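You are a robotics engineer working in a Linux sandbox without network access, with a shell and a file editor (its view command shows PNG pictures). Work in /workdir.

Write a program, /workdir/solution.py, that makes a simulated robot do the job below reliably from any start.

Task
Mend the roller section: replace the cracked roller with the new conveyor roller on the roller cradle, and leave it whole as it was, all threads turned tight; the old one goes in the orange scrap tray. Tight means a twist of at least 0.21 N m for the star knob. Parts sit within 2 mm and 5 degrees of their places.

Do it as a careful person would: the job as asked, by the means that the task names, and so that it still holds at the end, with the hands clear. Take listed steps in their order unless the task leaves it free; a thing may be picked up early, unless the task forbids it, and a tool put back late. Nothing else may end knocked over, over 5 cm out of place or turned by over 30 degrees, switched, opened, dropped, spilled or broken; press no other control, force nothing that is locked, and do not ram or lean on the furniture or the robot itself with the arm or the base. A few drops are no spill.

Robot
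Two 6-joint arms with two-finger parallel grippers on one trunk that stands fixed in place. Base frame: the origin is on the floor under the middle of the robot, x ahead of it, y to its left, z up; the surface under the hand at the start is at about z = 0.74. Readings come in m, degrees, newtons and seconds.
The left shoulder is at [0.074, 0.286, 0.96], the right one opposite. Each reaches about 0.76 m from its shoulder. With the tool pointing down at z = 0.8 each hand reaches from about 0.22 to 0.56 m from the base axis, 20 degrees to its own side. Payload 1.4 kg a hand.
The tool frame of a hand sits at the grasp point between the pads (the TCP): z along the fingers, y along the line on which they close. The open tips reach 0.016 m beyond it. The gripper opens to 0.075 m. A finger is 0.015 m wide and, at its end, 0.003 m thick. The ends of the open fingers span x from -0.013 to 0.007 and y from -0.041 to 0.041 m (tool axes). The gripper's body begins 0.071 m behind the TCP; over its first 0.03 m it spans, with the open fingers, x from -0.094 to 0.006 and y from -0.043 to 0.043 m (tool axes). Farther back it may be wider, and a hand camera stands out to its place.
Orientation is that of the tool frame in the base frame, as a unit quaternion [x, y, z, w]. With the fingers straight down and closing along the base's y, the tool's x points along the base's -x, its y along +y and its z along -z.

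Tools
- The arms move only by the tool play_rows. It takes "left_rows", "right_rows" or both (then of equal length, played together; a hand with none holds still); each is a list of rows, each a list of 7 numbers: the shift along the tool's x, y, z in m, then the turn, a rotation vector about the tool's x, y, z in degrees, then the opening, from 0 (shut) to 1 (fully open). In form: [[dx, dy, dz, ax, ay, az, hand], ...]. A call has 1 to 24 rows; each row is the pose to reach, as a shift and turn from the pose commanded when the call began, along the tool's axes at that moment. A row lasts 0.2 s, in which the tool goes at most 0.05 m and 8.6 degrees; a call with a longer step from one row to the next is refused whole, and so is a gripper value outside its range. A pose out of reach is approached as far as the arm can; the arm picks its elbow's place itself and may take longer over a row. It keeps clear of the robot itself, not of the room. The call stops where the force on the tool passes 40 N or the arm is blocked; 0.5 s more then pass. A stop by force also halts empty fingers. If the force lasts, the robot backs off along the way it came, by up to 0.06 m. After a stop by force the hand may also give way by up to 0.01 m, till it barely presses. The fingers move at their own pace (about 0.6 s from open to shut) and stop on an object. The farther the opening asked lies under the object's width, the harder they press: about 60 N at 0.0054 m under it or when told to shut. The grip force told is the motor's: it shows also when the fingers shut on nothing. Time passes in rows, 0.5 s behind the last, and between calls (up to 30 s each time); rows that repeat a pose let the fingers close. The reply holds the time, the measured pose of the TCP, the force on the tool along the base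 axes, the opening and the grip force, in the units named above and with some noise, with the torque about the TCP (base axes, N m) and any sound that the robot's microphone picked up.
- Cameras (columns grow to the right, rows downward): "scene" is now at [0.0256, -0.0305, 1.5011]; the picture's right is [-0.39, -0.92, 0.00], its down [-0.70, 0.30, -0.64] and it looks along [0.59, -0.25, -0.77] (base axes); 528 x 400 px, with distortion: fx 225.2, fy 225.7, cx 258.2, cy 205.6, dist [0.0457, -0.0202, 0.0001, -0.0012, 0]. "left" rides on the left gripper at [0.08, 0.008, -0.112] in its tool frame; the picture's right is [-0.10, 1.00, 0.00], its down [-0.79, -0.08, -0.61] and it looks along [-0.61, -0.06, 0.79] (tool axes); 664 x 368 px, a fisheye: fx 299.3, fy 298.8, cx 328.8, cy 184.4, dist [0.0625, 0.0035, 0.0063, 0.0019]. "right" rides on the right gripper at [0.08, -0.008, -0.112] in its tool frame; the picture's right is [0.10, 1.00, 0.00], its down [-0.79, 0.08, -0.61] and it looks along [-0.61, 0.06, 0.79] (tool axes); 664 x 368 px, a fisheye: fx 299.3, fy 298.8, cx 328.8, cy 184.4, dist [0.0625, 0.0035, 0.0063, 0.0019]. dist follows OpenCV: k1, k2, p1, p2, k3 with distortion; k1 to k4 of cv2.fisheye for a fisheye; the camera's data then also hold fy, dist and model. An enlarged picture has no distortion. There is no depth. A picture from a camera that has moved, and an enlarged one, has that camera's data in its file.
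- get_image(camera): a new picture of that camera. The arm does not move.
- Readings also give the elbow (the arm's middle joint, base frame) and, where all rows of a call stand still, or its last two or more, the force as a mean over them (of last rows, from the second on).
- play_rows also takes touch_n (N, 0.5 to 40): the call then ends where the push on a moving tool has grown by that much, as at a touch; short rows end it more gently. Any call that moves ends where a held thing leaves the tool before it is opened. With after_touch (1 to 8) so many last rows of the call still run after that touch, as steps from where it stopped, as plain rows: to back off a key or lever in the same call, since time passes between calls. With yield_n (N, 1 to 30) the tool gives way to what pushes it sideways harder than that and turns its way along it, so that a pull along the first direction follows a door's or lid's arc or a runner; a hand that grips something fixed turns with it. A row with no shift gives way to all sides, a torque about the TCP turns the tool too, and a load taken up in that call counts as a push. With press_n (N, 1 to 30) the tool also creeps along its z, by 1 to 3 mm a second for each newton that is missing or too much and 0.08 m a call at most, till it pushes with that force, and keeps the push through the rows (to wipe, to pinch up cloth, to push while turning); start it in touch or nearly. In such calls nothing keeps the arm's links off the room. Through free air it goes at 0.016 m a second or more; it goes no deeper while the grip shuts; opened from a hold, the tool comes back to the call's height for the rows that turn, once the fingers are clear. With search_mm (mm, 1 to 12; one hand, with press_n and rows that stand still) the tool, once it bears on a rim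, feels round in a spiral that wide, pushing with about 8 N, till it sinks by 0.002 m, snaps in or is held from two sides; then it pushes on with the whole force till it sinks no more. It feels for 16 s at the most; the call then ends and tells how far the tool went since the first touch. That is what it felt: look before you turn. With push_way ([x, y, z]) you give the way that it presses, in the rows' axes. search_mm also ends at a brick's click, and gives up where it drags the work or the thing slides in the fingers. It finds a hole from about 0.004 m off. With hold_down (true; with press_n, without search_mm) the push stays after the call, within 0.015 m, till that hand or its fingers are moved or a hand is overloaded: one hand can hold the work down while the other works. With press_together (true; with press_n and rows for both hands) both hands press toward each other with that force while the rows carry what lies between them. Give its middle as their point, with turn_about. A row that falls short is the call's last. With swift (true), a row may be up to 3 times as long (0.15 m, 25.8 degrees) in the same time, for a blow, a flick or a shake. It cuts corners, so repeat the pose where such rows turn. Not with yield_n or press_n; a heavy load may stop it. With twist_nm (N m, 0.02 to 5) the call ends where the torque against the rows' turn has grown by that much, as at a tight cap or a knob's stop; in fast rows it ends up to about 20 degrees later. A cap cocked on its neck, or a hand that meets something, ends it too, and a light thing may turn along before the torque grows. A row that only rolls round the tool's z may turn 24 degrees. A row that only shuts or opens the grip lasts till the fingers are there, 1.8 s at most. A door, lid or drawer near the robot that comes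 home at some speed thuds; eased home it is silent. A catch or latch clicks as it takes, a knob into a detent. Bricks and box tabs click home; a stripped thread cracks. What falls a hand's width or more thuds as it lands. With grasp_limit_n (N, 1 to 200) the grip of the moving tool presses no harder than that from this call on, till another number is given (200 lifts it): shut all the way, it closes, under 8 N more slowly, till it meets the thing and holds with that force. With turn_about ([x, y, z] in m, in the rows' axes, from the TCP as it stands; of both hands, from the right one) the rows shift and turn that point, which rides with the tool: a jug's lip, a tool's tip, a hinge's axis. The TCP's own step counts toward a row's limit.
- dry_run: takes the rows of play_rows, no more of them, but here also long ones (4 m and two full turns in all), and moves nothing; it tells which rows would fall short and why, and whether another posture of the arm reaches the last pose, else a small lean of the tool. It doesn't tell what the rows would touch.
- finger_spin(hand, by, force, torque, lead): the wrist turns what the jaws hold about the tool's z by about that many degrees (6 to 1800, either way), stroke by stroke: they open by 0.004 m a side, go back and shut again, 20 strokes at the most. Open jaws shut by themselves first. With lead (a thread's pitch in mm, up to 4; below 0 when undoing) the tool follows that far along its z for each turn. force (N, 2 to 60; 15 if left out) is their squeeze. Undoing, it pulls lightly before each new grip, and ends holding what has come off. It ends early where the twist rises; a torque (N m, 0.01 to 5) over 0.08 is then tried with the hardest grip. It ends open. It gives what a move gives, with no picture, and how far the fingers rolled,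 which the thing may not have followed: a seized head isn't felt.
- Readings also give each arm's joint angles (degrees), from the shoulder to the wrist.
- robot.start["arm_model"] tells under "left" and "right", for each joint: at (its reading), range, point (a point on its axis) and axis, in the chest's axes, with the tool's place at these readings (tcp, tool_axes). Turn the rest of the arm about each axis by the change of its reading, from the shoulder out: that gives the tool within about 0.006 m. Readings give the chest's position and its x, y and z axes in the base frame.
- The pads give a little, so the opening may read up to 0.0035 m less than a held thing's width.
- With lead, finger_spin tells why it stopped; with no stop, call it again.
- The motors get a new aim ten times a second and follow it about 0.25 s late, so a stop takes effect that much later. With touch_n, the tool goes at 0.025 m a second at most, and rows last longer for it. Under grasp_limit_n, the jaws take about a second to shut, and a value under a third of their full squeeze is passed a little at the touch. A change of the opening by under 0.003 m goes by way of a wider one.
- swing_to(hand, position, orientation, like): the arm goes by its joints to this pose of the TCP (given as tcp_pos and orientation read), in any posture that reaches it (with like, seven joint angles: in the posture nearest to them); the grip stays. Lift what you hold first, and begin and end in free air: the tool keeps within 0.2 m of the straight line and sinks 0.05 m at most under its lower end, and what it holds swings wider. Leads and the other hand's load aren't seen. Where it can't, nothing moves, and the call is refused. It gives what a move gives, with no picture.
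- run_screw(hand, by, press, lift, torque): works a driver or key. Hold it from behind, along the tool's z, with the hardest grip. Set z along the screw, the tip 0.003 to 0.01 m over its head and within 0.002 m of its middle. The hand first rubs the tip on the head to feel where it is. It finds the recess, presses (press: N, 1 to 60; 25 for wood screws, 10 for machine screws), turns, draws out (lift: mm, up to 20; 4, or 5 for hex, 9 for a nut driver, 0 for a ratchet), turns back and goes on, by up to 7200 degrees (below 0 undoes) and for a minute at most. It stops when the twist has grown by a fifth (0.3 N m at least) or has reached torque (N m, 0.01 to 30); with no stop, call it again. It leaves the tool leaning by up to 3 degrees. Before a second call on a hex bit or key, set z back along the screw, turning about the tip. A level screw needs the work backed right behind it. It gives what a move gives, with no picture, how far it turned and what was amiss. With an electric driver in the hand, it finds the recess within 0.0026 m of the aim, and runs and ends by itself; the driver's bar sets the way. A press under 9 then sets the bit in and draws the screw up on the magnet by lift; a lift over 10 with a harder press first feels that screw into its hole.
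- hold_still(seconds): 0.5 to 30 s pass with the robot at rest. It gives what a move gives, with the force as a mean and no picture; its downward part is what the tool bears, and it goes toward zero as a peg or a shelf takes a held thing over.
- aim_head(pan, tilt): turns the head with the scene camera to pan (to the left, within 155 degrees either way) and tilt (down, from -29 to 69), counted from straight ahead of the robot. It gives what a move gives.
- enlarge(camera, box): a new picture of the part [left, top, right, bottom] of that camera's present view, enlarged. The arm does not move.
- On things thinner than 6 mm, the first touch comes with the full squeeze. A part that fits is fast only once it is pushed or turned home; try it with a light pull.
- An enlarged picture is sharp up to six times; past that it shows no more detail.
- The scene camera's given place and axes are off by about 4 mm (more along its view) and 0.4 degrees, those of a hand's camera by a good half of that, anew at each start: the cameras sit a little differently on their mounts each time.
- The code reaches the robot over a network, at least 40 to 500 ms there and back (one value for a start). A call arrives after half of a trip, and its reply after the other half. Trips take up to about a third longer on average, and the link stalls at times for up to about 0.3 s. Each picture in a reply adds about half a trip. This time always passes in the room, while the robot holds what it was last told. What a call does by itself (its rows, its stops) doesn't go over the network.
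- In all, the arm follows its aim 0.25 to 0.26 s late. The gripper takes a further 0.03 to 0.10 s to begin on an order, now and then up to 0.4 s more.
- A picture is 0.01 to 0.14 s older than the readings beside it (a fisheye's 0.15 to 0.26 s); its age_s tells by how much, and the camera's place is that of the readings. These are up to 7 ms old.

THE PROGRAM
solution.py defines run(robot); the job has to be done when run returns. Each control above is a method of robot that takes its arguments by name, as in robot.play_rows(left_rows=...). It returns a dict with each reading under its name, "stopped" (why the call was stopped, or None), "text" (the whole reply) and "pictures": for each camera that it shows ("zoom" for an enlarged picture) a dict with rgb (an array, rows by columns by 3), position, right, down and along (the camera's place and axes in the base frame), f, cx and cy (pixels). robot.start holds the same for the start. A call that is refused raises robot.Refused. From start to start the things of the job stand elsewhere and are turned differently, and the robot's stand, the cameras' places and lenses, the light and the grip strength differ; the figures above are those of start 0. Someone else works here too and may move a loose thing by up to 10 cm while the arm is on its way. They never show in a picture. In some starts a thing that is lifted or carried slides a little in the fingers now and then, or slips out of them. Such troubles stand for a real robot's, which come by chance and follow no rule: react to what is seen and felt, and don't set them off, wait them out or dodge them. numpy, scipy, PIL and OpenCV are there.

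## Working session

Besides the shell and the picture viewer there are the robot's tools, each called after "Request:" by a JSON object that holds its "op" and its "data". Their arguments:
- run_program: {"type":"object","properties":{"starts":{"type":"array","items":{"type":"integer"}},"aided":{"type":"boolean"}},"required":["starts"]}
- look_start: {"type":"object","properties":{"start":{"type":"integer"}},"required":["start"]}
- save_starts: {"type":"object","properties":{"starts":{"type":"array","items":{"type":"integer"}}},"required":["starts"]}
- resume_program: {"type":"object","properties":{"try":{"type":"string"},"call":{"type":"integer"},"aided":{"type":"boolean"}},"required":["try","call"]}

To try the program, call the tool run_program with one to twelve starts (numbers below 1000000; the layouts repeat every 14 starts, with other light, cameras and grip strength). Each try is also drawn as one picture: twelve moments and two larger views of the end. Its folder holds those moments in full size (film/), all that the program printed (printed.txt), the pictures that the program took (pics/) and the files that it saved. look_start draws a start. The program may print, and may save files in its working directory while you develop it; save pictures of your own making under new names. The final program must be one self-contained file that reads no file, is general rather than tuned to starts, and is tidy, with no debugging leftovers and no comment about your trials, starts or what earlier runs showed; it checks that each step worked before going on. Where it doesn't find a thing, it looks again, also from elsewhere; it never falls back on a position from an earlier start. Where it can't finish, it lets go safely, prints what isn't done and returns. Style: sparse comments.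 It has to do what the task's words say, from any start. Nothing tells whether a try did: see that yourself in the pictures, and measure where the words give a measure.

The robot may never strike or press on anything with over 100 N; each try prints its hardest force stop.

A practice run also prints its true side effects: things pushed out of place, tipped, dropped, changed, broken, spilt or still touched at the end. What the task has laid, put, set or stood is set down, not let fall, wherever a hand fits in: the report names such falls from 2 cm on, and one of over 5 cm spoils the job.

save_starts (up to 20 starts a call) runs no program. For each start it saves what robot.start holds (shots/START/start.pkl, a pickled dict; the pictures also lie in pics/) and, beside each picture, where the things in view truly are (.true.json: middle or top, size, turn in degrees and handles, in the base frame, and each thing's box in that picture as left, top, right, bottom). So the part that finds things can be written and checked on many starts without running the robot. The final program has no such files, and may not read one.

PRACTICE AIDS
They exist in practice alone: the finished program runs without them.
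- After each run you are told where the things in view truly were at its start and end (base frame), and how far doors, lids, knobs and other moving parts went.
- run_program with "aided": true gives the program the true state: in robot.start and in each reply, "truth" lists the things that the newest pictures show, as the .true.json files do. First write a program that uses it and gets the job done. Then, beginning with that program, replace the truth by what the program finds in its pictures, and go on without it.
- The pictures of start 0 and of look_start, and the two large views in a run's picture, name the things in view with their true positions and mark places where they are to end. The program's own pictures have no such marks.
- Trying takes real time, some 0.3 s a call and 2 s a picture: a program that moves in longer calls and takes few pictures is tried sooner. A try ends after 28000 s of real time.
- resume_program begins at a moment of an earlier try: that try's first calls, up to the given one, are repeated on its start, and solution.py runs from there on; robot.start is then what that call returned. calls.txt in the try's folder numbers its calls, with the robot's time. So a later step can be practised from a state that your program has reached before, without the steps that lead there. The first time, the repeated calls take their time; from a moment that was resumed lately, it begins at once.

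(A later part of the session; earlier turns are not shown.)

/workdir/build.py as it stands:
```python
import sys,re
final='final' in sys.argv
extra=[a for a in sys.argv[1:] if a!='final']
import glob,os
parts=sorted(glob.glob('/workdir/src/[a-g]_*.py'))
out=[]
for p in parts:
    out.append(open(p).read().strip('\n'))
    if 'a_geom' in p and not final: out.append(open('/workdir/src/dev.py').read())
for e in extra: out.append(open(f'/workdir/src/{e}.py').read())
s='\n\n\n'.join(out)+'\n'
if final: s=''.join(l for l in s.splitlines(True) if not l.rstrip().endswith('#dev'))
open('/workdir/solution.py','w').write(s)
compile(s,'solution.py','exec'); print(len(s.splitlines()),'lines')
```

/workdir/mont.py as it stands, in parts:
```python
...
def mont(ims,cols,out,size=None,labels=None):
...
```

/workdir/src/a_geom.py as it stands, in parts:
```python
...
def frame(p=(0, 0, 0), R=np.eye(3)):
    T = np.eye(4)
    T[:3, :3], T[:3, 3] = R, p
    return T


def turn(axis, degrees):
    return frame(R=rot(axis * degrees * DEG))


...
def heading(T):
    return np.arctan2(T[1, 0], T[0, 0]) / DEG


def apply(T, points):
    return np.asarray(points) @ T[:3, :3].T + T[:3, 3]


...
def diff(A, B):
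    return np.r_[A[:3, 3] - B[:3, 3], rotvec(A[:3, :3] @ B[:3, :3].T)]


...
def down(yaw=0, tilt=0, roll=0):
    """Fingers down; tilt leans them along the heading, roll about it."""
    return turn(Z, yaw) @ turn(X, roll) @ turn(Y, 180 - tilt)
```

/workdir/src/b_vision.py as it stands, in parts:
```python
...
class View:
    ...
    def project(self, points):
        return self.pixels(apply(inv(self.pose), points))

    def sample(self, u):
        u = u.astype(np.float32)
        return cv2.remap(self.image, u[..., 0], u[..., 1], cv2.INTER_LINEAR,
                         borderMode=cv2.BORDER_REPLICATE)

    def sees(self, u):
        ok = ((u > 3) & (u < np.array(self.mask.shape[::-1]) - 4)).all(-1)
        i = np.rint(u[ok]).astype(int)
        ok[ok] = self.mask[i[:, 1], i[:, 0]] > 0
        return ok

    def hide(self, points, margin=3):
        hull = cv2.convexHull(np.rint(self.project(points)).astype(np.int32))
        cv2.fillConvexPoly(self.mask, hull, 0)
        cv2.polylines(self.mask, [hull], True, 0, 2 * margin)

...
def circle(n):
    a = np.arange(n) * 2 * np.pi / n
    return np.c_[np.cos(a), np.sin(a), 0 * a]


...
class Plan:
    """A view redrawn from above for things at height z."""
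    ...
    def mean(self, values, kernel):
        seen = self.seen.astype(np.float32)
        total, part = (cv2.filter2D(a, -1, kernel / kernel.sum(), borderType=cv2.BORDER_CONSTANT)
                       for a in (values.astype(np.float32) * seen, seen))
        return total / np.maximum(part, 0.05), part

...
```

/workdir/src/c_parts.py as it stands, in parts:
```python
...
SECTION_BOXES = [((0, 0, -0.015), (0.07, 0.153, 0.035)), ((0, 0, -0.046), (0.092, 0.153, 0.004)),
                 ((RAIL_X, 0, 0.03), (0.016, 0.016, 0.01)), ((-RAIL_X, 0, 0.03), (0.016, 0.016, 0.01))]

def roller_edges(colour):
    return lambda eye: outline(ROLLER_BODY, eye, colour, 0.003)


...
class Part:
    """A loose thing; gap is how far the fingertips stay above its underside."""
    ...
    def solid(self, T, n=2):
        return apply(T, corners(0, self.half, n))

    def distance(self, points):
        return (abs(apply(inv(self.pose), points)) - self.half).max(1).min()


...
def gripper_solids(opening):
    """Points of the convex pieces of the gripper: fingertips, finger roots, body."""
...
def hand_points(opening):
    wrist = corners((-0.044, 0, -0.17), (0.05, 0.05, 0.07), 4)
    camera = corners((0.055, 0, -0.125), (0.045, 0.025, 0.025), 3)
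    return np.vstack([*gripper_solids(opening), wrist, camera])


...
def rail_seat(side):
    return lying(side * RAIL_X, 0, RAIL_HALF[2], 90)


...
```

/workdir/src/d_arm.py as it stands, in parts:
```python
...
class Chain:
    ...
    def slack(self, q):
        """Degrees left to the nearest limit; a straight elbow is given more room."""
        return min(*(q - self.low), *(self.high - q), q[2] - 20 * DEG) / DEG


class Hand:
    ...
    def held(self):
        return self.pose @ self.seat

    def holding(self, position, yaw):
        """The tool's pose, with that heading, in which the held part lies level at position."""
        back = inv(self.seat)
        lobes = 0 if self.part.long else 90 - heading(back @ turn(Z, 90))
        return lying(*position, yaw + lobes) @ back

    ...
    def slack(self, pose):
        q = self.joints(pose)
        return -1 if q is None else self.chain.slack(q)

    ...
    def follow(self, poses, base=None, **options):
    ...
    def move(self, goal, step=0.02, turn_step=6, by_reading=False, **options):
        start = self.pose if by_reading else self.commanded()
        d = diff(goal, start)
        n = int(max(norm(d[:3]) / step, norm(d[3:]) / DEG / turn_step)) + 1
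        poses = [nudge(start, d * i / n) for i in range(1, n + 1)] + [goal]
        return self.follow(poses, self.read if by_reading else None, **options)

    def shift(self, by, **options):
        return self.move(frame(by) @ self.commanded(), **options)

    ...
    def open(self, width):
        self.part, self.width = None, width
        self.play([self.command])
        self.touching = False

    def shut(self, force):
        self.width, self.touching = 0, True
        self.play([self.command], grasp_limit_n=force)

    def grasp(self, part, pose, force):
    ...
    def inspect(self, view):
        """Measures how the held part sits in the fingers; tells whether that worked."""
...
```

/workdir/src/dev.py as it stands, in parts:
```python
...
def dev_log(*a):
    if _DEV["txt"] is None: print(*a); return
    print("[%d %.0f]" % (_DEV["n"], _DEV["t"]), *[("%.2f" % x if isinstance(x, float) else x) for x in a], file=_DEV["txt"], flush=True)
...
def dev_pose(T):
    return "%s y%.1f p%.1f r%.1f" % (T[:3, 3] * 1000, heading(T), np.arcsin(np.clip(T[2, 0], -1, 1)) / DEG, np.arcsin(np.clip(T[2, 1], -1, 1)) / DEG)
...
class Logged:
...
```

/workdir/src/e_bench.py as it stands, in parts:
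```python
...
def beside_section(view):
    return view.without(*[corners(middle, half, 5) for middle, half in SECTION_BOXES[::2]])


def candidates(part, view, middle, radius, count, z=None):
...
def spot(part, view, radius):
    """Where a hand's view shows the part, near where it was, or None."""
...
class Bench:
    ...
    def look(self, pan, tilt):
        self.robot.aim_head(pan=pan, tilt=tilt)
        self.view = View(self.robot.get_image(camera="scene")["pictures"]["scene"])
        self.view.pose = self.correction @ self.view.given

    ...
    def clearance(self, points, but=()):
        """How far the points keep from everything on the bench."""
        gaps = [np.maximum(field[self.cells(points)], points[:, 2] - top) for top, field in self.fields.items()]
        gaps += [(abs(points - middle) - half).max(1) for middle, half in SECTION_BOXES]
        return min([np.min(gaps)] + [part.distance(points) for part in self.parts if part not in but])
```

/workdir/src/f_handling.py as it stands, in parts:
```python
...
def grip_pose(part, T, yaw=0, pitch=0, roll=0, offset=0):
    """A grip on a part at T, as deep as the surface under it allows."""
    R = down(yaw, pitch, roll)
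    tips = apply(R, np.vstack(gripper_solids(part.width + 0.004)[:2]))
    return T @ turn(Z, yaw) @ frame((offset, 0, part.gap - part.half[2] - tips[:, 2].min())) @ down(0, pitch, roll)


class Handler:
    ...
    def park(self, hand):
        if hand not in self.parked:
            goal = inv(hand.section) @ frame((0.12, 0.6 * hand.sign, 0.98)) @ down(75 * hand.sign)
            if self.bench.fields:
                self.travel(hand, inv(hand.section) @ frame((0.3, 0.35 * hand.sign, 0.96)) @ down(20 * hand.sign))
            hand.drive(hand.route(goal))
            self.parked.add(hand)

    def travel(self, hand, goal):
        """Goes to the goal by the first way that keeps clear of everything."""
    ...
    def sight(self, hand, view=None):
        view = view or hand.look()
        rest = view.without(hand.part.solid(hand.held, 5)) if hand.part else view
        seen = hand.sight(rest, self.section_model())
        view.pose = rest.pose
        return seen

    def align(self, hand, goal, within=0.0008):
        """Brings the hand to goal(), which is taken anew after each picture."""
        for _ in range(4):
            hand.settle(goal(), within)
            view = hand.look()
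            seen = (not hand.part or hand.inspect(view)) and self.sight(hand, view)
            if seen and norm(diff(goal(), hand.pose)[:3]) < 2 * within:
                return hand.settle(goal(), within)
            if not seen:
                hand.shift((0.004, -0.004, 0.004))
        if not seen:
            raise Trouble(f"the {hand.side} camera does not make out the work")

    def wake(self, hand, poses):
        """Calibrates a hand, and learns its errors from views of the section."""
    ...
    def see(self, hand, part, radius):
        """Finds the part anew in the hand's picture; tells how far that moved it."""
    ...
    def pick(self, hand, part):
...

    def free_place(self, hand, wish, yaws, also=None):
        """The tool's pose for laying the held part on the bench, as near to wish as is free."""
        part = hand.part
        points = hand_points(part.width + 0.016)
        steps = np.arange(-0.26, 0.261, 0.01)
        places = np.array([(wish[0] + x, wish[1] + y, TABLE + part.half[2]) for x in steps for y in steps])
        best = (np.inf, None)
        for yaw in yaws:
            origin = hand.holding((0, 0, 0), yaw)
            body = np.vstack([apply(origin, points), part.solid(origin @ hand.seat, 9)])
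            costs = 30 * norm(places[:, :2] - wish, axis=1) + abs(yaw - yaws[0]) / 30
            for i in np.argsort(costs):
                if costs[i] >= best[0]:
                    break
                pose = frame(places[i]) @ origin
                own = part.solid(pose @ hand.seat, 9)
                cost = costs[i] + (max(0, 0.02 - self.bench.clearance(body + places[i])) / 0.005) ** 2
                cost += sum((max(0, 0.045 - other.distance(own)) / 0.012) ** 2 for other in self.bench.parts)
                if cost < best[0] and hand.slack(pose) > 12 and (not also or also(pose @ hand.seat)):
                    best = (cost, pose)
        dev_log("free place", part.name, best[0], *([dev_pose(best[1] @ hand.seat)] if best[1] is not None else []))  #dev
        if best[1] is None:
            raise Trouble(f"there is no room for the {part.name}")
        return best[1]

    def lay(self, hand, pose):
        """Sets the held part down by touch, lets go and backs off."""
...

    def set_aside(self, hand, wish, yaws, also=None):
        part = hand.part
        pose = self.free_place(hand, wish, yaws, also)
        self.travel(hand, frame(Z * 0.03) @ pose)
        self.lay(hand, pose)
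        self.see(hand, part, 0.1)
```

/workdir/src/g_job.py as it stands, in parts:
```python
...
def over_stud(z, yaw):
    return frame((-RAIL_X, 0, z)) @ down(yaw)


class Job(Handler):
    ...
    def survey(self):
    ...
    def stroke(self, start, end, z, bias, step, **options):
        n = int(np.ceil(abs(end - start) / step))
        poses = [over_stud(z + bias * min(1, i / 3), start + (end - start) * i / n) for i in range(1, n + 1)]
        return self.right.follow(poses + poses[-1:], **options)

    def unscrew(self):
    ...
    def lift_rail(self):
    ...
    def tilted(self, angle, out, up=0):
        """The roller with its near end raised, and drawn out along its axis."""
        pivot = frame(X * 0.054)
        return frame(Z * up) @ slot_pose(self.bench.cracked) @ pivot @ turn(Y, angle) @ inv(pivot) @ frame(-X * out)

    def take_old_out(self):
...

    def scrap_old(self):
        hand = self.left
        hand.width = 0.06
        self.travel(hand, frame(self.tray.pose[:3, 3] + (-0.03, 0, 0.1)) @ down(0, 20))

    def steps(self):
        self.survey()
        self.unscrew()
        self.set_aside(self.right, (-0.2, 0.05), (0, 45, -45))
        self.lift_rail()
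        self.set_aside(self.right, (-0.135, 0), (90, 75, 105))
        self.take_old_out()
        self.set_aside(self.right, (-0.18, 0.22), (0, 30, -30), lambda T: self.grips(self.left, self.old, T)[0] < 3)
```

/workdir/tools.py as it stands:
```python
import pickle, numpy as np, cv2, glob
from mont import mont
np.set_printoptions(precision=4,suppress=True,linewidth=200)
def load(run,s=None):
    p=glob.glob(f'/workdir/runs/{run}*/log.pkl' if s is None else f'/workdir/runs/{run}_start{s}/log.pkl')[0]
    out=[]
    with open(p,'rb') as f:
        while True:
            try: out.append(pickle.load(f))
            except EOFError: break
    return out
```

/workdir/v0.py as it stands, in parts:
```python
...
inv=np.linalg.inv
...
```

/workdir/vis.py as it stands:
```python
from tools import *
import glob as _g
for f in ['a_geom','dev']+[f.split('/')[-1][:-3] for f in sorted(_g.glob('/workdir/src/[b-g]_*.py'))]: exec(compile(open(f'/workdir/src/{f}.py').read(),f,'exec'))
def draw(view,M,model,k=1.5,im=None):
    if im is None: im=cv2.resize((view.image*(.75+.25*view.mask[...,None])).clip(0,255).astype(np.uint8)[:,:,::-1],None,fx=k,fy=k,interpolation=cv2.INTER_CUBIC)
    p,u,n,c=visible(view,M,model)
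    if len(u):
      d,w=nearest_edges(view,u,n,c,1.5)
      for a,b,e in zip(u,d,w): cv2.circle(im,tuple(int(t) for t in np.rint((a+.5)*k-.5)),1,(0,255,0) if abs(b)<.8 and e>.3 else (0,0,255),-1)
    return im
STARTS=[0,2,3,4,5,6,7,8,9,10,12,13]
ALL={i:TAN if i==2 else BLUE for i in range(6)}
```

```bash
cd /workdir && python3 - <<'EOF'
p='/workdir/src/f_handling.py'; s=open(p).read()
s=s.replace('''    R = down(yaw, pitch, roll)
    tips = apply(R, np.vstack(gripper_solids(part.width + 0.004)[:2]))
    return T @ turn(Z, yaw) @ frame((offset, 0, part.gap - part.half[2] - tips[:, 2].min())) @ down(0, pitch, roll)
''','''    tips = apply(down(0, pitch, roll), np.vstack(gripper_solids(part.width + 0.004)[:2]))
    height = (part.gap - part.half[2] - tips[:, 2].min()) / np.cos(roll * DEG)
    return T @ turn(Z, yaw) @ turn(X, roll) @ frame((offset, 0, height)) @ down(0, pitch)
''')
s=s.replace("def free_place(self, hand, wish, yaws, also=None):","def free_place(self, hands, wish, yaws):")
s=s.replace('''        """The tool's pose for laying the held part on the bench, as near to wish as is free."""
        part = hand.part
''','''        """A tool pose, in reach of all these hands, that lays the first one's part on the bench."""
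        hand, part = hands[0], hands[0].part
''')
s=s.replace("if cost < best[0] and hand.slack(pose) > 12 and (not also or also(pose @ hand.seat)):","if cost < best[0] and all(h.slack(pose) > 15 for h in hands):")
s=s.replace('''    def set_aside(self, hand, wish, yaws, also=None):
        part = hand.part
        pose = self.free_place(hand, wish, yaws, also)''','''    def set_aside(self, hand, wish, yaws, *others):
        part = hand.part
        pose = self.free_place((hand, *others), wish, yaws)''')
s=s.replace("(max(0, 0.045 - other.distance(own)) / 0.012) ** 2","(max(0, 0.04 - other.distance(own)) / 0.012) ** 2")
open(p,'w').write(s)

p='/workdir/src/c_parts.py'; s=open(p).read()
s=s.replace('''def roller_edges(colour):''','''def box_distance(points, boxes):
    return min((abs(points - middle) - half).max(1).min() for middle, half in boxes)


def roller_edges(colour):''')
s=s.replace("return (abs(apply(inv(self.pose), points)) - self.half).max(1).min()","return box_distance(apply(inv(self.pose), points), [(0, self.half)])")
open(p,'w').write(s)
p='/workdir/src/e_bench.py'; s=open(p).read()
s=s.replace('''        gaps += [(abs(points - middle) - half).max(1) for middle, half in SECTION_BOXES]
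        return min([np.min(gaps)] + [part.distance(points) for part in self.parts if part not in but])''','''        return min(np.min(gaps), box_distance(points, SECTION_BOXES),
                   *[part.distance(points) for part in self.parts if part not in but])''')
open(p,'w').write(s)

p='/workdir/src/g_job.py'; s=open(p).read()
s=s[:s.index('    def scrap_old(self):')]+'''    def scrap_old(self):
        hand = self.left
        self.park(self.right)
        self.wake(hand, [frame((-0.1, 0.15, 0.12)) @ down(-65, 15), frame((-0.13, 0.08, 0.12)) @ down(-20, 15),
                         frame((-0.08, 0.14, 0.09)) @ down(10, 20)])
        self.pick(hand, self.old)
        for _ in range(4):
            yaw = (heading(self.tray.pose) + 90) % 180 - 90
            pose = hand.holding(apply(self.tray.pose, (0, 0, ROLLER_R - 0.0135)), yaw)
            self.travel(hand, frame(Z * 0.06) @ pose)
            if self.see(hand, self.tray, 0.14) < 0.01:
                break
        self.lay(hand, pose)
        self.see(hand, self.old, 0.06)
        self.park(hand)

    def fits_in(self, seat):
        """Whether the fingers keep clear of the section with the roller held like this."""
        boxes = [((RAIL_X, 0, -0.015), (0.009, 0.15, 0.035)), ((-RAIL_X, 0, -0.025), (0.009, 0.15, 0.025)),
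                 SECTION_BOXES[2], ((-RAIL_X, 0, 0.016), (0.004, 0.004, 0.016))]
        poses = [self.tilted(*step) @ inv(seat) for step in ((0, 0), (12, 0), (12, 0.02))]
        depth = -inv(seat)[2, 3]
        return depth > -0.011 and all(self.right.slack(pose) > 8
                                      and box_distance(apply(pose, hand_points(0.04)), boxes) > 0.006 for pose in poses)

    def put_new_in(self):
        hand = self.right
        self.pick(hand, self.new)
        if not self.fits_in(hand.seat):
            self.set_aside(hand, (-0.15, -0.18), (0, -30, 30))
            self.pick(hand, self.new)

        def at(*step):
            return self.tilted(*step) @ inv(hand.seat)

        self.travel(hand, at(12, 0.018, 0.06))
        self.align(hand, lambda: at(12, 0.018, 0.03), 0.0015)
        hand.move(at(12, 0.016), 0.01)
        self.align(hand, lambda: at(12, 0.014), 0.0005)
        hand.touching = True
        hand.follow([at(12, out) for out in (0.011, 0.008, 0.005, 0.002, 0, -0.002, -0.002)])
        dev_log("in", dev_pose(hand.held))  #dev
        hand.follow([at(a, -0.002) for a in (10, 8, 6, 4, 2)] + [at(0, 0), at(0, 0, -0.002), at(0, 0, -0.002)])
        dev_log("down", dev_pose(hand.held))  #dev
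        hand.open(0.04)
        hand.shift(Z * 0.05, step=0.015)
        self.rollers[self.bench.cracked] = BLUE
        self.sight(hand)

    def put_rail_on(self):
        hand = self.right
        self.pick(hand, self.rail)

        def at(z, yaw=0, x=0, y=0):
            return frame((x, y, z)) @ rail_seat(-1) @ turn(Z, yaw) @ inv(hand.seat)

        self.travel(hand, at(0.06))
        self.align(hand, lambda: at(0.04), 0.0005)
        hand.touching = True
        hand.move(at(0.016), 0.004)
        dev_log("stud", dev_pose(hand.held))  #dev
        view = hand.look(); hand.inspect(view); self.sight(hand, view)  #dev
        hand.move(at(-0.005), 0.003)
        dev_log("pins", dev_pose(hand.held))  #dev
        for size in (1, 2, 3):
            if hand.held[2, 3] < RAIL_HALF[2] + 0.002:
                break
            hand.follow([at(-0.005, 0.7 * size * np.sin(a), 0.001 * size * np.sin(0.6 * a), 0.001 * size * np.cos(0.6 * a))
                         for a in np.arange(22) * np.pi / 3.5] + [at(-0.005)] * 2)
            dev_log("wiggled", dev_pose(hand.held))  #dev
        hand.open(0.03)
        hand.shift(Z * 0.05, step=0.015)
        self.near_rail = True
        self.sight(hand)

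    def screw_on(self):
        hand, (low, high) = self.right, self.STROKE
        self.pick(hand, self.knob)

        def at(z, yaw=high):
            return hand.holding((-RAIL_X, 0, z), yaw)

        self.travel(hand, at(0.07))
        self.align(hand, lambda: at(0.05), 0.0006)
        hand.touching = True
        hand.move(at(0.031), 0.004)
        dev_log("on stud", dev_pose(hand.held))  #dev
        hand.shut(10)
        hand.follow([at(0.031, yaw) for yaw in np.linspace(high, low, 28)[1:]])
        z = self.GRIP_Z + 0.006
        for count in range(20):
            hand.move(over_stud(z, low))
            hand.open(0.046)
            self.stroke(low, high, z, 0, 22, swift=True)
            if count % 4 == 0:
                self.align(hand, lambda: over_stud(z, high), 0.001)
            hand.grasp(self.knob, frame((-RAIL_X, 0, z - 0.008)), 10)
            stop = self.stroke(high, low, z, -0.005 if count < 3 else -0.002, 8.3, twist_nm=0.12)
            z = max(z - 0.00058, self.GRIP_Z)
            if stop:
                break
        dev_log("seated after", count)  #dev
        hand.open(0.046)
        hand.move(over_stud(self.GRIP_Z, 30))
        self.align(hand, lambda: over_stud(self.GRIP_Z, 30), 0.001)
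        hand.grasp(self.knob, frame((-RAIL_X, 0, KNOB_Z)), 60)
        for yaw in range(30, -30, -20):
            if self.stroke(yaw, yaw - 20, self.GRIP_Z, 0, 0.9, twist_nm=0.3):
                break
        self.robot = hand.robot; r = hand.robot.hold_still(seconds=1); dev_log("held", r["right_moment"])  #dev
        hand.open(0.05)
        hand.shift(Z * 0.05, step=0.015)
        self.sight(hand)

    def steps(self):
        self.survey()
        self.unscrew()
        self.set_aside(self.right, (-0.22, 0.03), (0, 45, -45))
        self.lift_rail()
        self.set_aside(self.right, (-0.135, 0), (90, 75, 105))
        self.take_old_out()
        self.set_aside(self.right, (-0.18, 0.22), (0, 30, -30), self.left)
        self.scrap_old()
        self.put_new_in()
        self.put_rail_on()
        self.screw_on()
        self.park(self.right)


def run(robot):
    robot = Logged(robot)  #dev
    try:
        Job(robot).steps()
    except Trouble as trouble:
        print("Not done:", trouble)
        dev_log("TROUBLE", trouble)  #dev
'''
open(p,'w').write(s)
p='/workdir/src/f_handling.py'; s=open(p).read()
s=s.replace('''        self.sight(hand, view)
        pose = spot(part, view, radius)''','''        self.sight(hand, view)
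        if hand.part:
            view.hide(hand.part.solid(hand.held, 5))
        pose = spot(part, view, radius)''')
open(p,'w').write(s)
EOF
python3 build.py
cat > show.py <<'EOF'
"""show.py RUN START [fit numbers...] -> pics/a.png ; options: c=cols w=width z=x0,y0,x1,y1 ; pN = plain picture of call N"""
import sys
from tools import *
a=sys.argv[1:]; opt=dict(x.split('=') for x in a if '=' in x); a=[x for x in a if '=' not in x]
ims=[];lab=[];cache={}
run=a[0]; cur=None
for t in a[1:]:
    if t[0]=='s':
        cur=int(t[1:]); L=load(run,cur); pics={p['number']:p['rgb'] for k,kw,o in L if k not in('note','start') for p in o['pictures'].values()}
        fits={o[0]:o for k,kw,o in L if k=='note' and kw=='fit'}; continue
    k=2
    if t[0]=='p': im=cv2.resize(pics[int(t[1:])][:,:,::-1],None,fx=k,fy=k,interpolation=cv2.INTER_CUBIC); l='s%d %s'%(cur,t)
    else:
        n,what,num,u,ok,M,pose,mask=fits[int(t)]; im=pics[num][:,:,::-1]
        m=np.unpackbits(mask)[:im.shape[0]*im.shape[1]].reshape(im.shape[:2])
        im=cv2.resize((im*(.8+.2*m[...,None])).astype(np.uint8),None,fx=k,fy=k,interpolation=cv2.INTER_CUBIC)
        for p,g in zip(u,ok): cv2.circle(im,tuple(int(x) for x in np.rint((p+.5)*k-.5)),2,(0,255,0) if g else (0,0,255),-1)
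        l='s%d #%d %s'%(cur,n,what)
    if 'z' in opt: x0,y0,x1,y1=[int(x)*k for x in opt['z'].split(',')]; im=im[y0:y1,x0:x1]
    ims.append(im); lab.append(l)
w=int(opt.get('w',600)); mont(ims,int(opt.get('c',3)),'/workdir/pics/a.png',(w,int(w*ims[0].shape[0]/ims[0].shape[1])),lab)
EOF
```

```text
1362 lines
```

Request:
{"op": "run_program", "data": {"starts": [0,1,5,13], "aided": true}}

```text
start 0: the program ran to its end; ended at 260 s after 137 calls; force stops 0; side effects: none; picture: runs/014_start0/film.png
truly, at the start (base frame, m): conveyor roller middle [0.515, -0.073, 0.785], turned -90.0 degrees; conveyor roller middle [0.515, -0.124, 0.785], turned -90.0 degrees; conveyor roller middle [0.515, -0.175, 0.785], turned -90.0 degrees; conveyor roller middle [0.3, -0.313, 0.753], turned 175.0 degrees; conveyor roller middle [0.515, -0.276, 0.785], turned -90.0 degrees; conveyor roller middle [0.515, -0.327, 0.785], turned -90.0 degrees; guide rail middle [0.455, -0.2, 0.8], turned -90.0 degrees; guide rail middle [0.575, -0.2, 0.8], turned -90.0 degrees; star knob middle [0.455, -0.2, 0.82], turned -90.0 degrees; star knob middle [0.575, -0.2, 0.82], turned -90.0 degrees; cracked roller middle [0.515, -0.225, 0.785], turned -90.0 degrees; orange scrap tray top [0.515, 0.11, 0.744], turned -90.0 degrees; bearing box middle [0.24, -0.04, 0.757], turned -95.0 degrees; photo eye box middle [0.28, -0.46, 0.755], turned -98.0 degrees; scrap tray middle [0.515, 0.11, 0.757], turned -90.0 degrees; roller cradle middle [0.515, -0.5, 0.749], turned -90.0 degrees
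truly, at the end (base frame, m): conveyor roller middle [0.515, -0.073, 0.785], turned -90.0 degrees; conveyor roller middle [0.515, -0.124, 0.785], turned -90.0 degrees; conveyor roller middle [0.515, -0.175, 0.785], turned -90.0 degrees; conveyor roller middle [0.3, -0.313, 0.753], turned 175.0 degrees; conveyor roller middle [0.515, -0.276, 0.785], turned -90.0 degrees; conveyor roller middle [0.515, -0.327, 0.785], turned -90.0 degrees; guide rail middle [0.37, -0.192, 0.75], turned -90.0 degrees; guide rail middle [0.575, -0.2, 0.8], turned -90.0 degrees; star knob middle [0.297, -0.172, 0.75], turned -75.0 degrees; star knob middle [0.575, -0.2, 0.82], turned -90.0 degrees; cracked roller middle [0.328, -0.022, 0.753], turned -93.0 degrees; orange scrap tray top [0.515, 0.11, 0.744], turned -90.0 degrees; bearing box middle [0.24, -0.04, 0.757], turned -95.0 degrees; scrap tray middle [0.515, 0.11, 0.757], turned -90.0 degrees; photo eye box middle [0.28, -0.46, 0.755], turned -98.0 degrees; leaflet middle [0.795, -0.119, 0.873], turned -110.0 degrees
Not done: the left arm cannot reach [-0.1  0.1  0.1]

start 1: the program ran to its end; ended at 34 s after 19 calls; force stops 0; side effects: none; picture: runs/014_start1/film.png
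truly, at the start (base frame, m): conveyor roller middle [0.515, -0.023, 0.785], turned -90.0 degrees; conveyor roller middle [0.515, -0.074, 0.785], turned -90.0 degrees; conveyor roller middle [0.515, -0.125, 0.785], turned -90.0 degrees; conveyor roller middle [0.662, -0.376, 0.752], turned -171.0 degrees; conveyor roller middle [0.515, -0.226, 0.785], turned -90.0 degrees; conveyor roller middle [0.515, -0.277, 0.785], turned -90.0 degrees; guide rail middle [0.455, -0.15, 0.8], turned -90.0 degrees; guide rail middle [0.575, -0.15, 0.8], turned -90.0 degrees; star knob middle [0.455, -0.15, 0.82], turned -90.0 degrees; star knob middle [0.575, -0.15, 0.82], turned -90.0 degrees; cracked roller middle [0.515, -0.175, 0.785], turned -90.0 degrees; orange scrap tray top [0.515, 0.16, 0.744], turned -90.0 degrees; bearing box middle [0.24, 0.01, 0.757], turned -95.0 degrees; photo eye box middle [0.28, -0.41, 0.755], turned -98.0 degrees; scrap tray middle [0.515, 0.16, 0.757], turned -90.0 degrees; roller cradle middle [0.515, -0.45, 0.749], turned -90.0 degrees
truly, at the end (base frame, m): conveyor roller middle [0.515, -0.023, 0.785], turned -90.0 degrees; conveyor roller middle [0.515, -0.074, 0.785], turned -90.0 degrees; conveyor roller middle [0.515, -0.125, 0.785], turned -90.0 degrees; conveyor roller middle [0.662, -0.376, 0.752], turned -171.0 degrees; conveyor roller middle [0.515, -0.226, 0.785], turned -90.0 degrees; conveyor roller middle [0.515, -0.277, 0.785], turned -90.0 degrees; guide rail middle [0.455, -0.15, 0.8], turned -90.0 degrees; guide rail middle [0.575, -0.15, 0.8], turned -90.0 degrees; star knob middle [0.455, -0.15, 0.82], turned -90.0 degrees; star knob middle [0.575, -0.15, 0.82], turned -90.0 degrees; cracked roller middle [0.515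, -0.175, 0.785], turned -90.0 degrees; orange scrap tray top [0.515, 0.16, 0.744], turned -90.0 degrees; photo eye box middle [0.28, -0.41, 0.755], turned -98.0 degrees
Not done: the scrap tray is not in sight

start 5: the program ran to its end; ended at 285 s after 177 calls; force stops 0; side effects: none; picture: runs/014_start5/film.png
truly, at the start (base frame, m): conveyor roller middle [0.515, 0.027, 0.785], turned -90.0 degrees; conveyor roller middle [0.515, -0.024, 0.785], turned -90.0 degrees; conveyor roller middle [0.515, -0.075, 0.785], turned -90.0 degrees; conveyor roller middle [0.328, -0.141, 0.752], turned 19.0 degrees; conveyor roller middle [0.515, -0.176, 0.785], turned -90.0 degrees; conveyor roller middle [0.515, -0.227, 0.785], turned -90.0 degrees; guide rail middle [0.455, -0.1, 0.8], turned -90.0 degrees; guide rail middle [0.575, -0.1, 0.8], turned -90.0 degrees; star knob middle [0.455, -0.1, 0.82], turned -90.0 degrees; star knob middle [0.575, -0.1, 0.82], turned -90.0 degrees; cracked roller middle [0.515, -0.125, 0.785], turned -90.0 degrees; orange scrap tray top [0.515, 0.21, 0.744], turned -90.0 degrees; bearing box middle [0.24, 0.06, 0.757], turned -95.0 degrees; photo eye box middle [0.28, -0.36, 0.755], turned -98.0 degrees; scrap tray middle [0.515, 0.21, 0.757], turned -90.0 degrees; roller cradle middle [0.515, -0.4, 0.749], turned -90.0 degrees
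truly, at the end (base frame, m): conveyor roller middle [0.515, 0.027, 0.785], turned -90.0 degrees; conveyor roller middle [0.515, -0.024, 0.785], turned -90.0 degrees; conveyor roller middle [0.515, -0.075, 0.785], turned -90.0 degrees; conveyor roller middle [0.328, -0.141, 0.752], turned 19.0 degrees; conveyor roller middle [0.515, -0.176, 0.785], turned -90.0 degrees; conveyor roller middle [0.515, -0.227, 0.785], turned -90.0 degrees; guide rail middle [0.377, 0.022, 0.75], turned -91.0 degrees; guide rail middle [0.575, -0.1, 0.8], turned -90.0 degrees; star knob middle [0.308, -0.019, 0.75], turned -70.0 degrees; star knob middle [0.575, -0.1, 0.82], turned -90.0 degrees; cracked roller middle [0.278, 0.161, 0.753], turned -90.0 degrees; orange scrap tray top [0.515, 0.21, 0.744], turned -90.0 degrees; bearing box middle [0.24, 0.06, 0.757], turned -95.0 degrees; scrap tray middle [0.515, 0.21, 0.757], turned -90.0 degrees; photo eye box middle [0.28, -0.36, 0.755], turned -98.0 degrees
Not done: the cracked roller is not where it was

start 13: the program ran to its end; ended at 285 s after 178 calls; force stops 0; side effects: none; picture: runs/014_start13/film.png
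truly, at the start (base frame, m): conveyor roller middle [0.515, 0.027, 0.785], turned -90.0 degrees; conveyor roller middle [0.515, -0.024, 0.785], turned -90.0 degrees; conveyor roller middle [0.515, -0.075, 0.785], turned -90.0 degrees; conveyor roller middle [0.55, -0.308, 0.752], turned 110.0 degrees; conveyor roller middle [0.515, -0.176, 0.785], turned -90.0 degrees; conveyor roller middle [0.515, -0.227, 0.785], turned -90.0 degrees; guide rail middle [0.455, -0.1, 0.8], turned -90.0 degrees; guide rail middle [0.575, -0.1, 0.8], turned -90.0 degrees; star knob middle [0.455, -0.1, 0.82], turned -90.0 degrees; star knob middle [0.575, -0.1, 0.82], turned -90.0 degrees; cracked roller middle [0.515, -0.125, 0.785], turned -90.0 degrees; orange scrap tray top [0.515, 0.21, 0.744], turned -90.0 degrees; bearing box middle [0.24, 0.06, 0.757], turned -95.0 degrees; photo eye box middle [0.28, -0.36, 0.755], turned -98.0 degrees; roller cradle middle [0.515, -0.4, 0.749], turned -90.0 degrees; scrap tray middle [0.515, 0.21, 0.757], turned -90.0 degrees
truly, at the end (base frame, m): conveyor roller middle [0.515, 0.027, 0.785], turned -90.0 degrees; conveyor roller middle [0.515, -0.024, 0.785], turned -90.0 degrees; conveyor roller middle [0.515, -0.075, 0.785], turned -90.0 degrees; conveyor roller middle [0.55, -0.308, 0.752], turned 110.0 degrees; conveyor roller middle [0.515, -0.176, 0.785], turned -90.0 degrees; conveyor roller middle [0.515, -0.227, 0.785], turned -90.0 degrees; guide rail middle [0.373, -0.099, 0.75], turned -90.0 degrees; guide rail middle [0.575, -0.1, 0.8], turned -90.0 degrees; star knob middle [0.297, -0.069, 0.75], turned -76.0 degrees; star knob middle [0.575, -0.1, 0.82], turned -90.0 degrees; cracked roller middle [0.516, 0.21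, 0.756], turned -90.0 degrees; orange scrap tray top [0.515, 0.21, 0.744], turned -90.0 degrees; scrap tray middle [0.515, 0.21, 0.757], turned -90.0 degrees; bearing box middle [0.24, 0.06, 0.757], turned -95.0 degrees; leaflet middle [0.724, -0.037, 0.873], turned -88.0 degrees; photo eye box middle [0.28, -0.36, 0.755], turned -98.0 degrees
Not done: the cracked roller is not where it was
```

```bash
cd /workdir && grep -E "fit#|found|TROUBLE" runs/014_start1/log.txt | tr '\n' ';' | cut -c1-900; echo; for s in 5 13; do grep -E "fit#|see |TROUBLE|slid|calib" runs/014_start$s/log.txt | tail -n 16 | cut -c1-110; echo; done;  grep -E "news|sight" runs/014_start0/log.txt | sed 's/^\[[0-9 ]*\]//' | paste - - | cut -c1-110 | head -30
```

```text
[5 9] fit#1 section 0.98/326;[6 9] fit#2 find new roller 0.79/79;[6 9] found new roller [ 147.3 -226.3  -38.3] y97.8 p-0.6 r0.0;[7 9] fit#3 find scrap tray 0.33/52;[8 9] fit#4 find scrap tray 0.03/5;[11 19] fit#5 find scrap tray 0.33/52;[12 19] fit#6 find scrap tray 0.15/24;[15 25] fit#7 find scrap tray 0.33/52;[16 25] fit#8 find scrap tray 0.03/5;[19 31] fit#9 find scrap tray 0.44/58;[19 31] TROUBLE the scrap tray is not in sight;

[159 257] fit#27 find cracked roller 0.60/59
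[159 257] fit#28 find cracked roller 0.85/83
[159 257] fit#29 find cracked roller 0.24/13
[159 257] see cracked roller [-241.6  259.6  -32.4] y0.4 p-0.8 r0.0
[167 275] calibrate left 0.81 [ 1.0 -0.5 -0.0]
[168 275] fit#30 sight 0.79/287
[170 278] fit#31 sight 0.72/248
[172 280] fit#32 sight 0.75/370
[175 284] fit#33 sight 0.85/157
[175 284] fit#34 find cracked roller 0.83/81
[175 284] see cracked roller [-244.8  260.2  -32.0] y0.6 p-1.7 r0.0
[177 285] fit#35 sight 0.90/94
[177 285] fit#36 find cracked roller 0.31/30
[177 285] fit#37 find cracked roller 0.16/16
[177 285] fit#38 find cracked roller 0.32/31
[177 285] TROUBLE the cracked roller is not where it was

[160 263] fit#29 find cracked roller 0.94/92
[160 263] see cracked roller [-183.9  239.1  -34.0] y1.0 p-0.1 r0.0
[169 273] fit#30 inspect cracked roller 0.77/43
[169 273]   slid [ 0.3 -0.1  0.5  0.0 -0.3  0.1]
[171 277] fit#31 sight 0.75/156
[171 277] fit#32 find scrap tray 0.95/79
[171 277] see scrap tray [ -6.2 312.3 -30.7] y0.8 p-1.0 r0.0
[173 279] fit#33 sight 0.78/166
[173 279] fit#34 find scrap tray 0.95/81
[173 279] see scrap tray [ -5.5 312.2 -30.7] y0.6 p-1.2 r0.0
[178 285] fit#35 sight 0.79/182
[178 285] fit#36 find cracked roller 0.23/18
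[178 285] fit#37 find cracked roller 0.43/35
[178 285] fit#38 find cracked roller 0.37/36
[178 285] fit#39 find cracked roller 0.33/32
[178 285] TROUBLE the cracked roller is not where it was

 fit#4 sight 0.85/435	   news [ 1.2 -6.8 -2.8 -0.7  3.5 -2.7] chi2 5
 fit#5 sight 0.77/352	   news [-1.2 -2.0  0.3 -0.3  0.5 -0.1] chi2 3
 fit#6 sight 0.68/308	   news [-1.3 -1.0 -0.7 -0.6 -0.7  0.4] chi2 31
 fit#7 sight 0.86/475	   news [-0.1  2.1  0.5  0.7  0.2  0.2] chi2 25
 fit#8 sight 0.82/378	   news [ 0.6 -0.9 -0.6  0.4 -0.2  0.2] chi2 10
 fit#9 sight 0.78/295	   news [ 1.2 -0.5  0.6  0.2  0.1 -0.1] chi2 4
 fit#10 sight 0.76/291	   news [ 0.0  0.0 -0.2  0.1 -0.0 -0.0] chi2 0
 fit#11 sight 0.80/313	   news [0.0 0.9 0.1 0.1 0.1 0.1] chi2 1
 fit#12 sight 0.00/0	 fit#16 sight 0.74/355
   news [ 0.1  0.7  0.1 -0.6  0.1 -0.2] chi2 10	 fit#17 sight 0.66/264
   news [-2.4 -1.0 -3.2 -0.5 -1.1 -0.5] chi2 27	 fit#19 sight 0.65/362
   news [-1.2  1.3 -0.2  0.6  0.0  0.3] chi2 11	 fit#20 sight 0.64/359
   news [-0.3 -0.2 -0.1  0.1 -0.1 -0.0] chi2 2	 fit#21 sight 0.86/127
   news [-1.6 -3.6  0.6 -0.3  0.8  0.3] chi2 9	 fit#23 sight 0.72/276
   news [-3.5 -9.6 -5.1 -1.4 -1.3 -0.7] chi2 2	
```

```bash
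cd /workdir && python3 show.py 014 s1 3 s5 28 36 s13 38 30 s0 13 15 18 19 c=3 w=600; grep -E "fit#1[2-9]|fit#2[0-2]|see |slid" runs/014_start0/log.txt | cut -c1-100
```

```text
[91 179] fit#12 sight 0.00/0
[91 179] fit#13 find star knob 0.72/39
[91 179] fit#14 find star knob 0.80/44
[91 179] fit#15 find star knob 0.21/11
[91 179] see star knob [-218.5   29.7  -39.3] y44.6 p-0.0 r0.0
[97 189] fit#16 sight 0.74/355
[110 208] fit#17 sight 0.66/264
[110 208] fit#18 find guide rail 0.98/128
[110 208] see guide rail [-145.8    8.8  -40.8] y89.9 p-0.4 r0.0
[113 215] fit#19 sight 0.65/362
[118 220] fit#20 sight 0.64/359
[128 240] fit#21 sight 0.86/127
[128 240] fit#22 find cracked roller 0.87/83
[128 240] see cracked roller [-194.4  248.3  -35.2] y0.4 p-0.5 r0.0
```

View /workdir/pics/a.png

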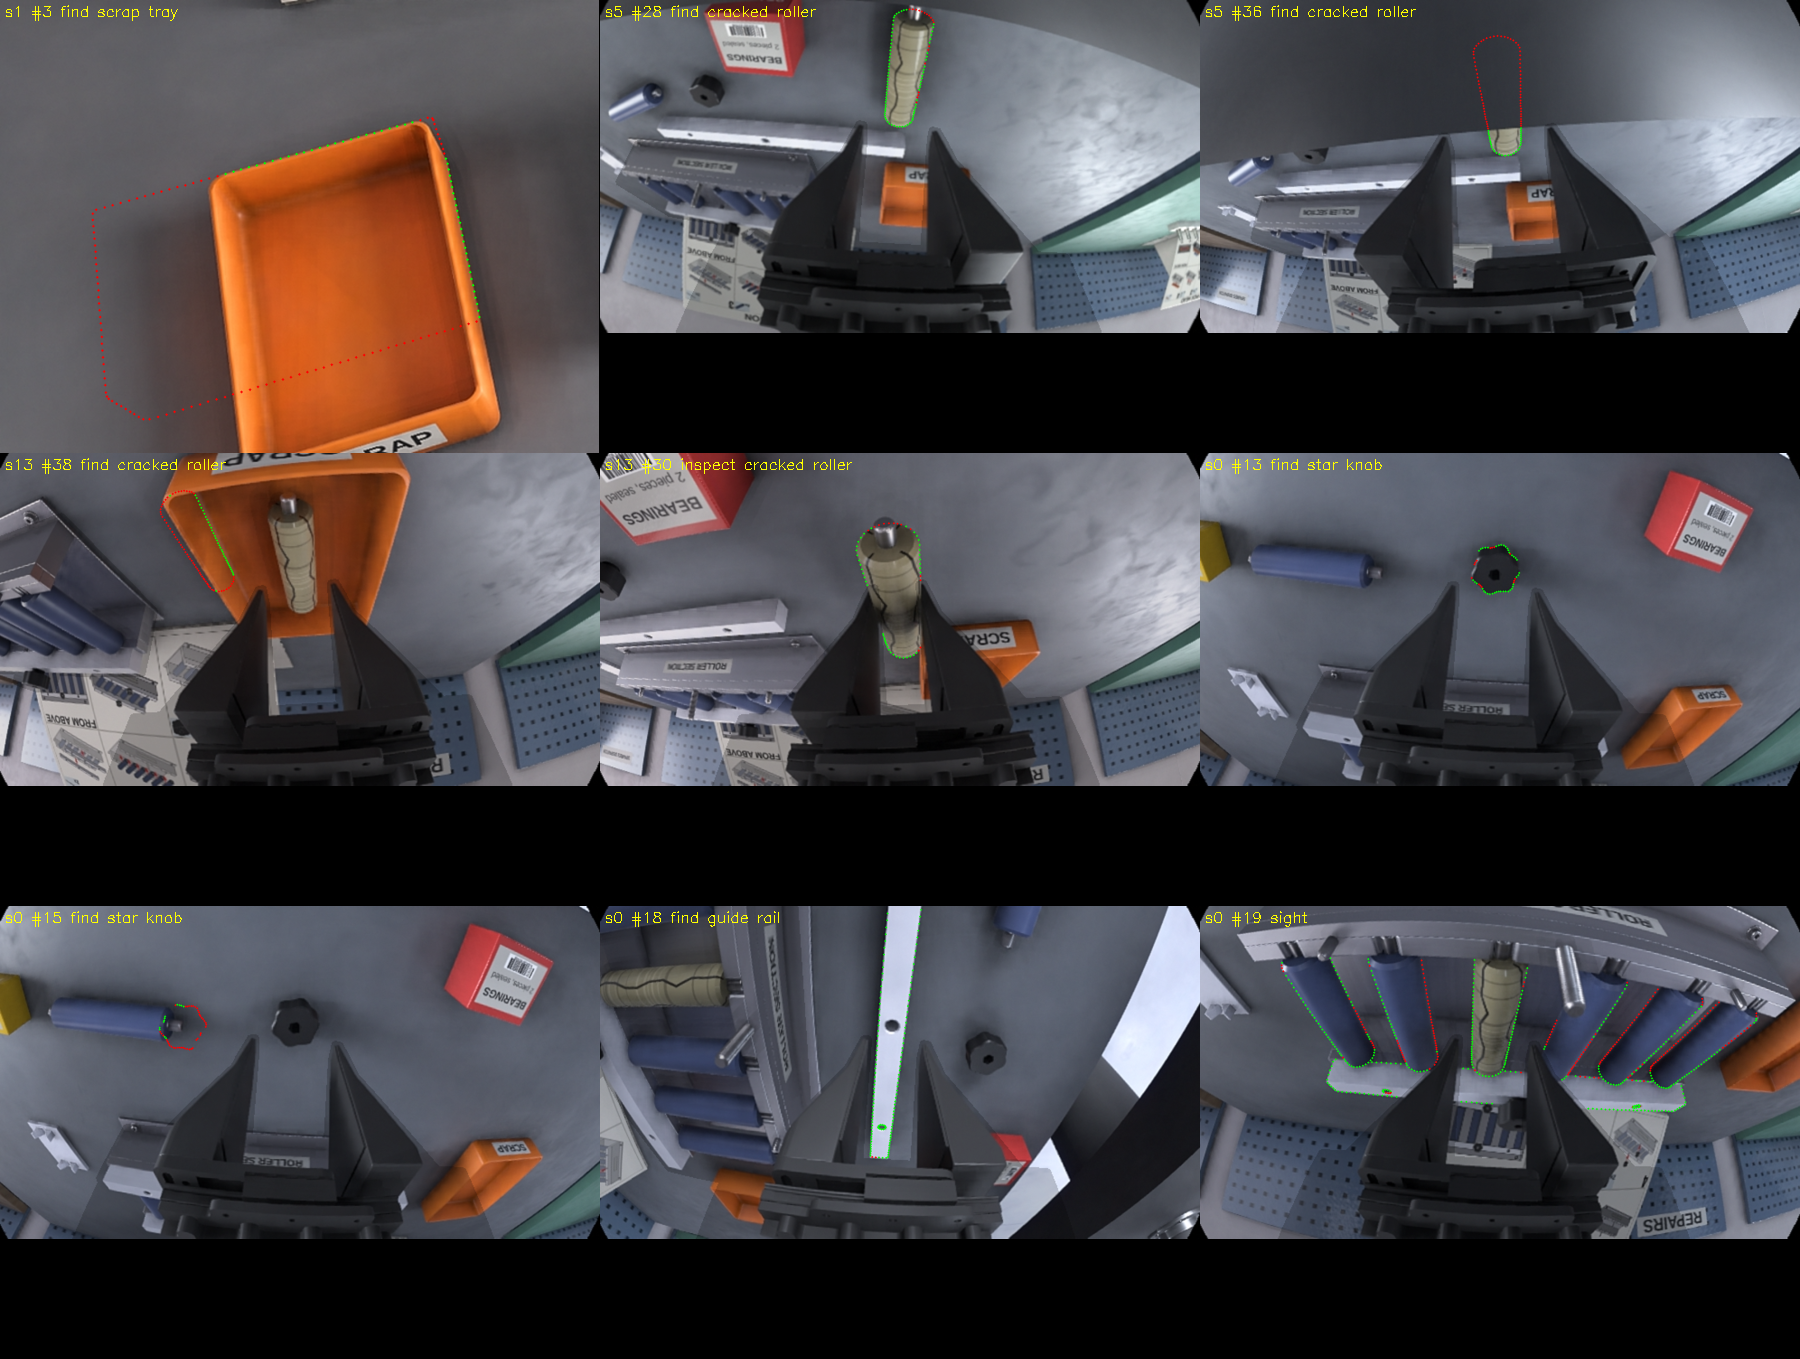

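```bash
cd /workdir && cat > t13.py <<'EOF'
from vis import *
dev_fit=lambda *a:None
L=load('014',5); pics={p['number']:p for k,kw,o in L if k not in('note','start') for p in o['pictures'].values()}
fits={o[0]:o for k,kw,o in L if k=='note' and kw=='fit'}
S=frame([.515,-.1,.79])
for n in (28,34,36):
    v=View(pics[fits[n][2]]); v.pose=S@fits[n][6]; x=np.arange(.12,.6,.001); u=v.project(np.c_[x,0*x+.11,0*x+.74]); ok=v.sees(u)
    g=v.sample(u[None])[0].mean(1); i=np.argmax(np.diff(np.log(g))[:230]*ok[:230]); print(n,v.pose[:3,3]*1000,'edge on table',x[i])
v=View(pics[4]); x=np.arange(.1,.22,.001); g=v.sample(v.project(np.c_[x,0*x+.2,0*x+.74])[None])[0].mean(1); print(v.pose[:3,3]*1000,x[np.argmax(np.diff(g))])
L=load('014',1); pics={p['number']:p for k,kw,o in L if k not in('note','start') for p in o['pictures'].values()}
fits={o[0]:o for k,kw,o in L if k=='note' and kw=='fit'}
v=View(pics[4]); v.pose=fits[2][6]
tray=Part("scrap tray", (0.085, 0.055, 0.0175), tray_edges, ORANGE)
print([dev_pose(T) for T in candidates(tray,beside_section(v),np.zeros(3),.6,4)])
p=Plan(beside_section(v),-.0325,(-.2,.1),(.2,.5),.002)
mont([(np.clip(p.logs@ORANGE,0,1.5)*170).astype(np.uint8)[...,None].repeat(3,2)]+[(np.clip(p.bar(np.clip(p.logs@ORANGE,0,.6),(.085,.055),a),0,1)*400).astype(np.uint8)[...,None].repeat(3,2) for a in(0,90)],3,'pics/a.png')
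EOF
python3 t13.py; tail -n 4 runs/014_start0/log.txt | cut -c1-200; grep -E "^\[(15[6-9]|17[3-7]) " runs/014_start5/log.txt | grep -E " (r|l) \[" | cut -c1-170
```

```text
28 [135.6 147.6 910.4] edge on table 0.2670000000000001
34 [106.7 165.6 939.8] edge on table 0.2320000000000001
36 [128.9 165.6 882.0] edge on table 0.3200000000000002
[  19.4  -23.8 1490.9] 0.1950000000000001
['[ 49.0 329.0 -32.5] y95.0 p0.0 r0.0', '[-55.0 309.0 -32.5] y75.0 p0.0 r0.0']
[137 259] fit#23 sight 0.72/276
[137 259]   news [-3.5 -9.6 -5.1 -1.4 -1.3 -0.7] chi2 2
[137 259] travel left [-130.0   80.0  120.0] y-20.0 p15.0 r0.0 merit mm -inf
[137 259] TROUBLE the left arm cannot reach [-0.1  0.1  0.1]
[156 254] r [-247.1  261.4    7.2] y0.0 p24.3 r0.1 lag [-2.5  0.4 47.0  0.1  0.4  0.0] F [-0.8 -0.7 -0.2] Mz -0.01 w 24.2/28 touch_n=3 
[157 255] r [-246.8  261.4    7.2] y0.0 p24.4 r0.1 lag [-2.2  0.4 47.0  0.1  0.3  0.0] F [ 0.0 -0.1 -0.2] Mz 0.02 w 37.0/0  
[158 257] r [-264.4  258.5   46.7] y0.4 p24.1 r-0.4 lag [-0.5 -2.1 41.0 -0.4  0.6  0.2] F [0.2 1.7 0.2] Mz 0.02 w 37.0/0  
[173 281] l [-81.7 134.8  88.6] y10.1 p20.1 r-0.1 lag [-0.1 -1.2 -2.0  0.0  0.4  0.1] F [ 1.3  0.3 -0.4] Mz -0.02 w 55.5/0  
[174 284] l [-289.9  259.5   76.0] y0.6 p24.1 r0.2 lag [ 1.8 -0.5  1.6  0.1 -0.1  0.2] F [ 1.1 -0.7 -0.4] Mz 0.03 w 55.5/0  
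[176 285] l [-266.9  258.2   21.8] y0.8 p24.1 r0.0 lag [ 1.9 -1.4  0.7  0.0 -0.6  0.3] F [-0.3  0.7  1.2] Mz 0.00 w 55.5/0  
```

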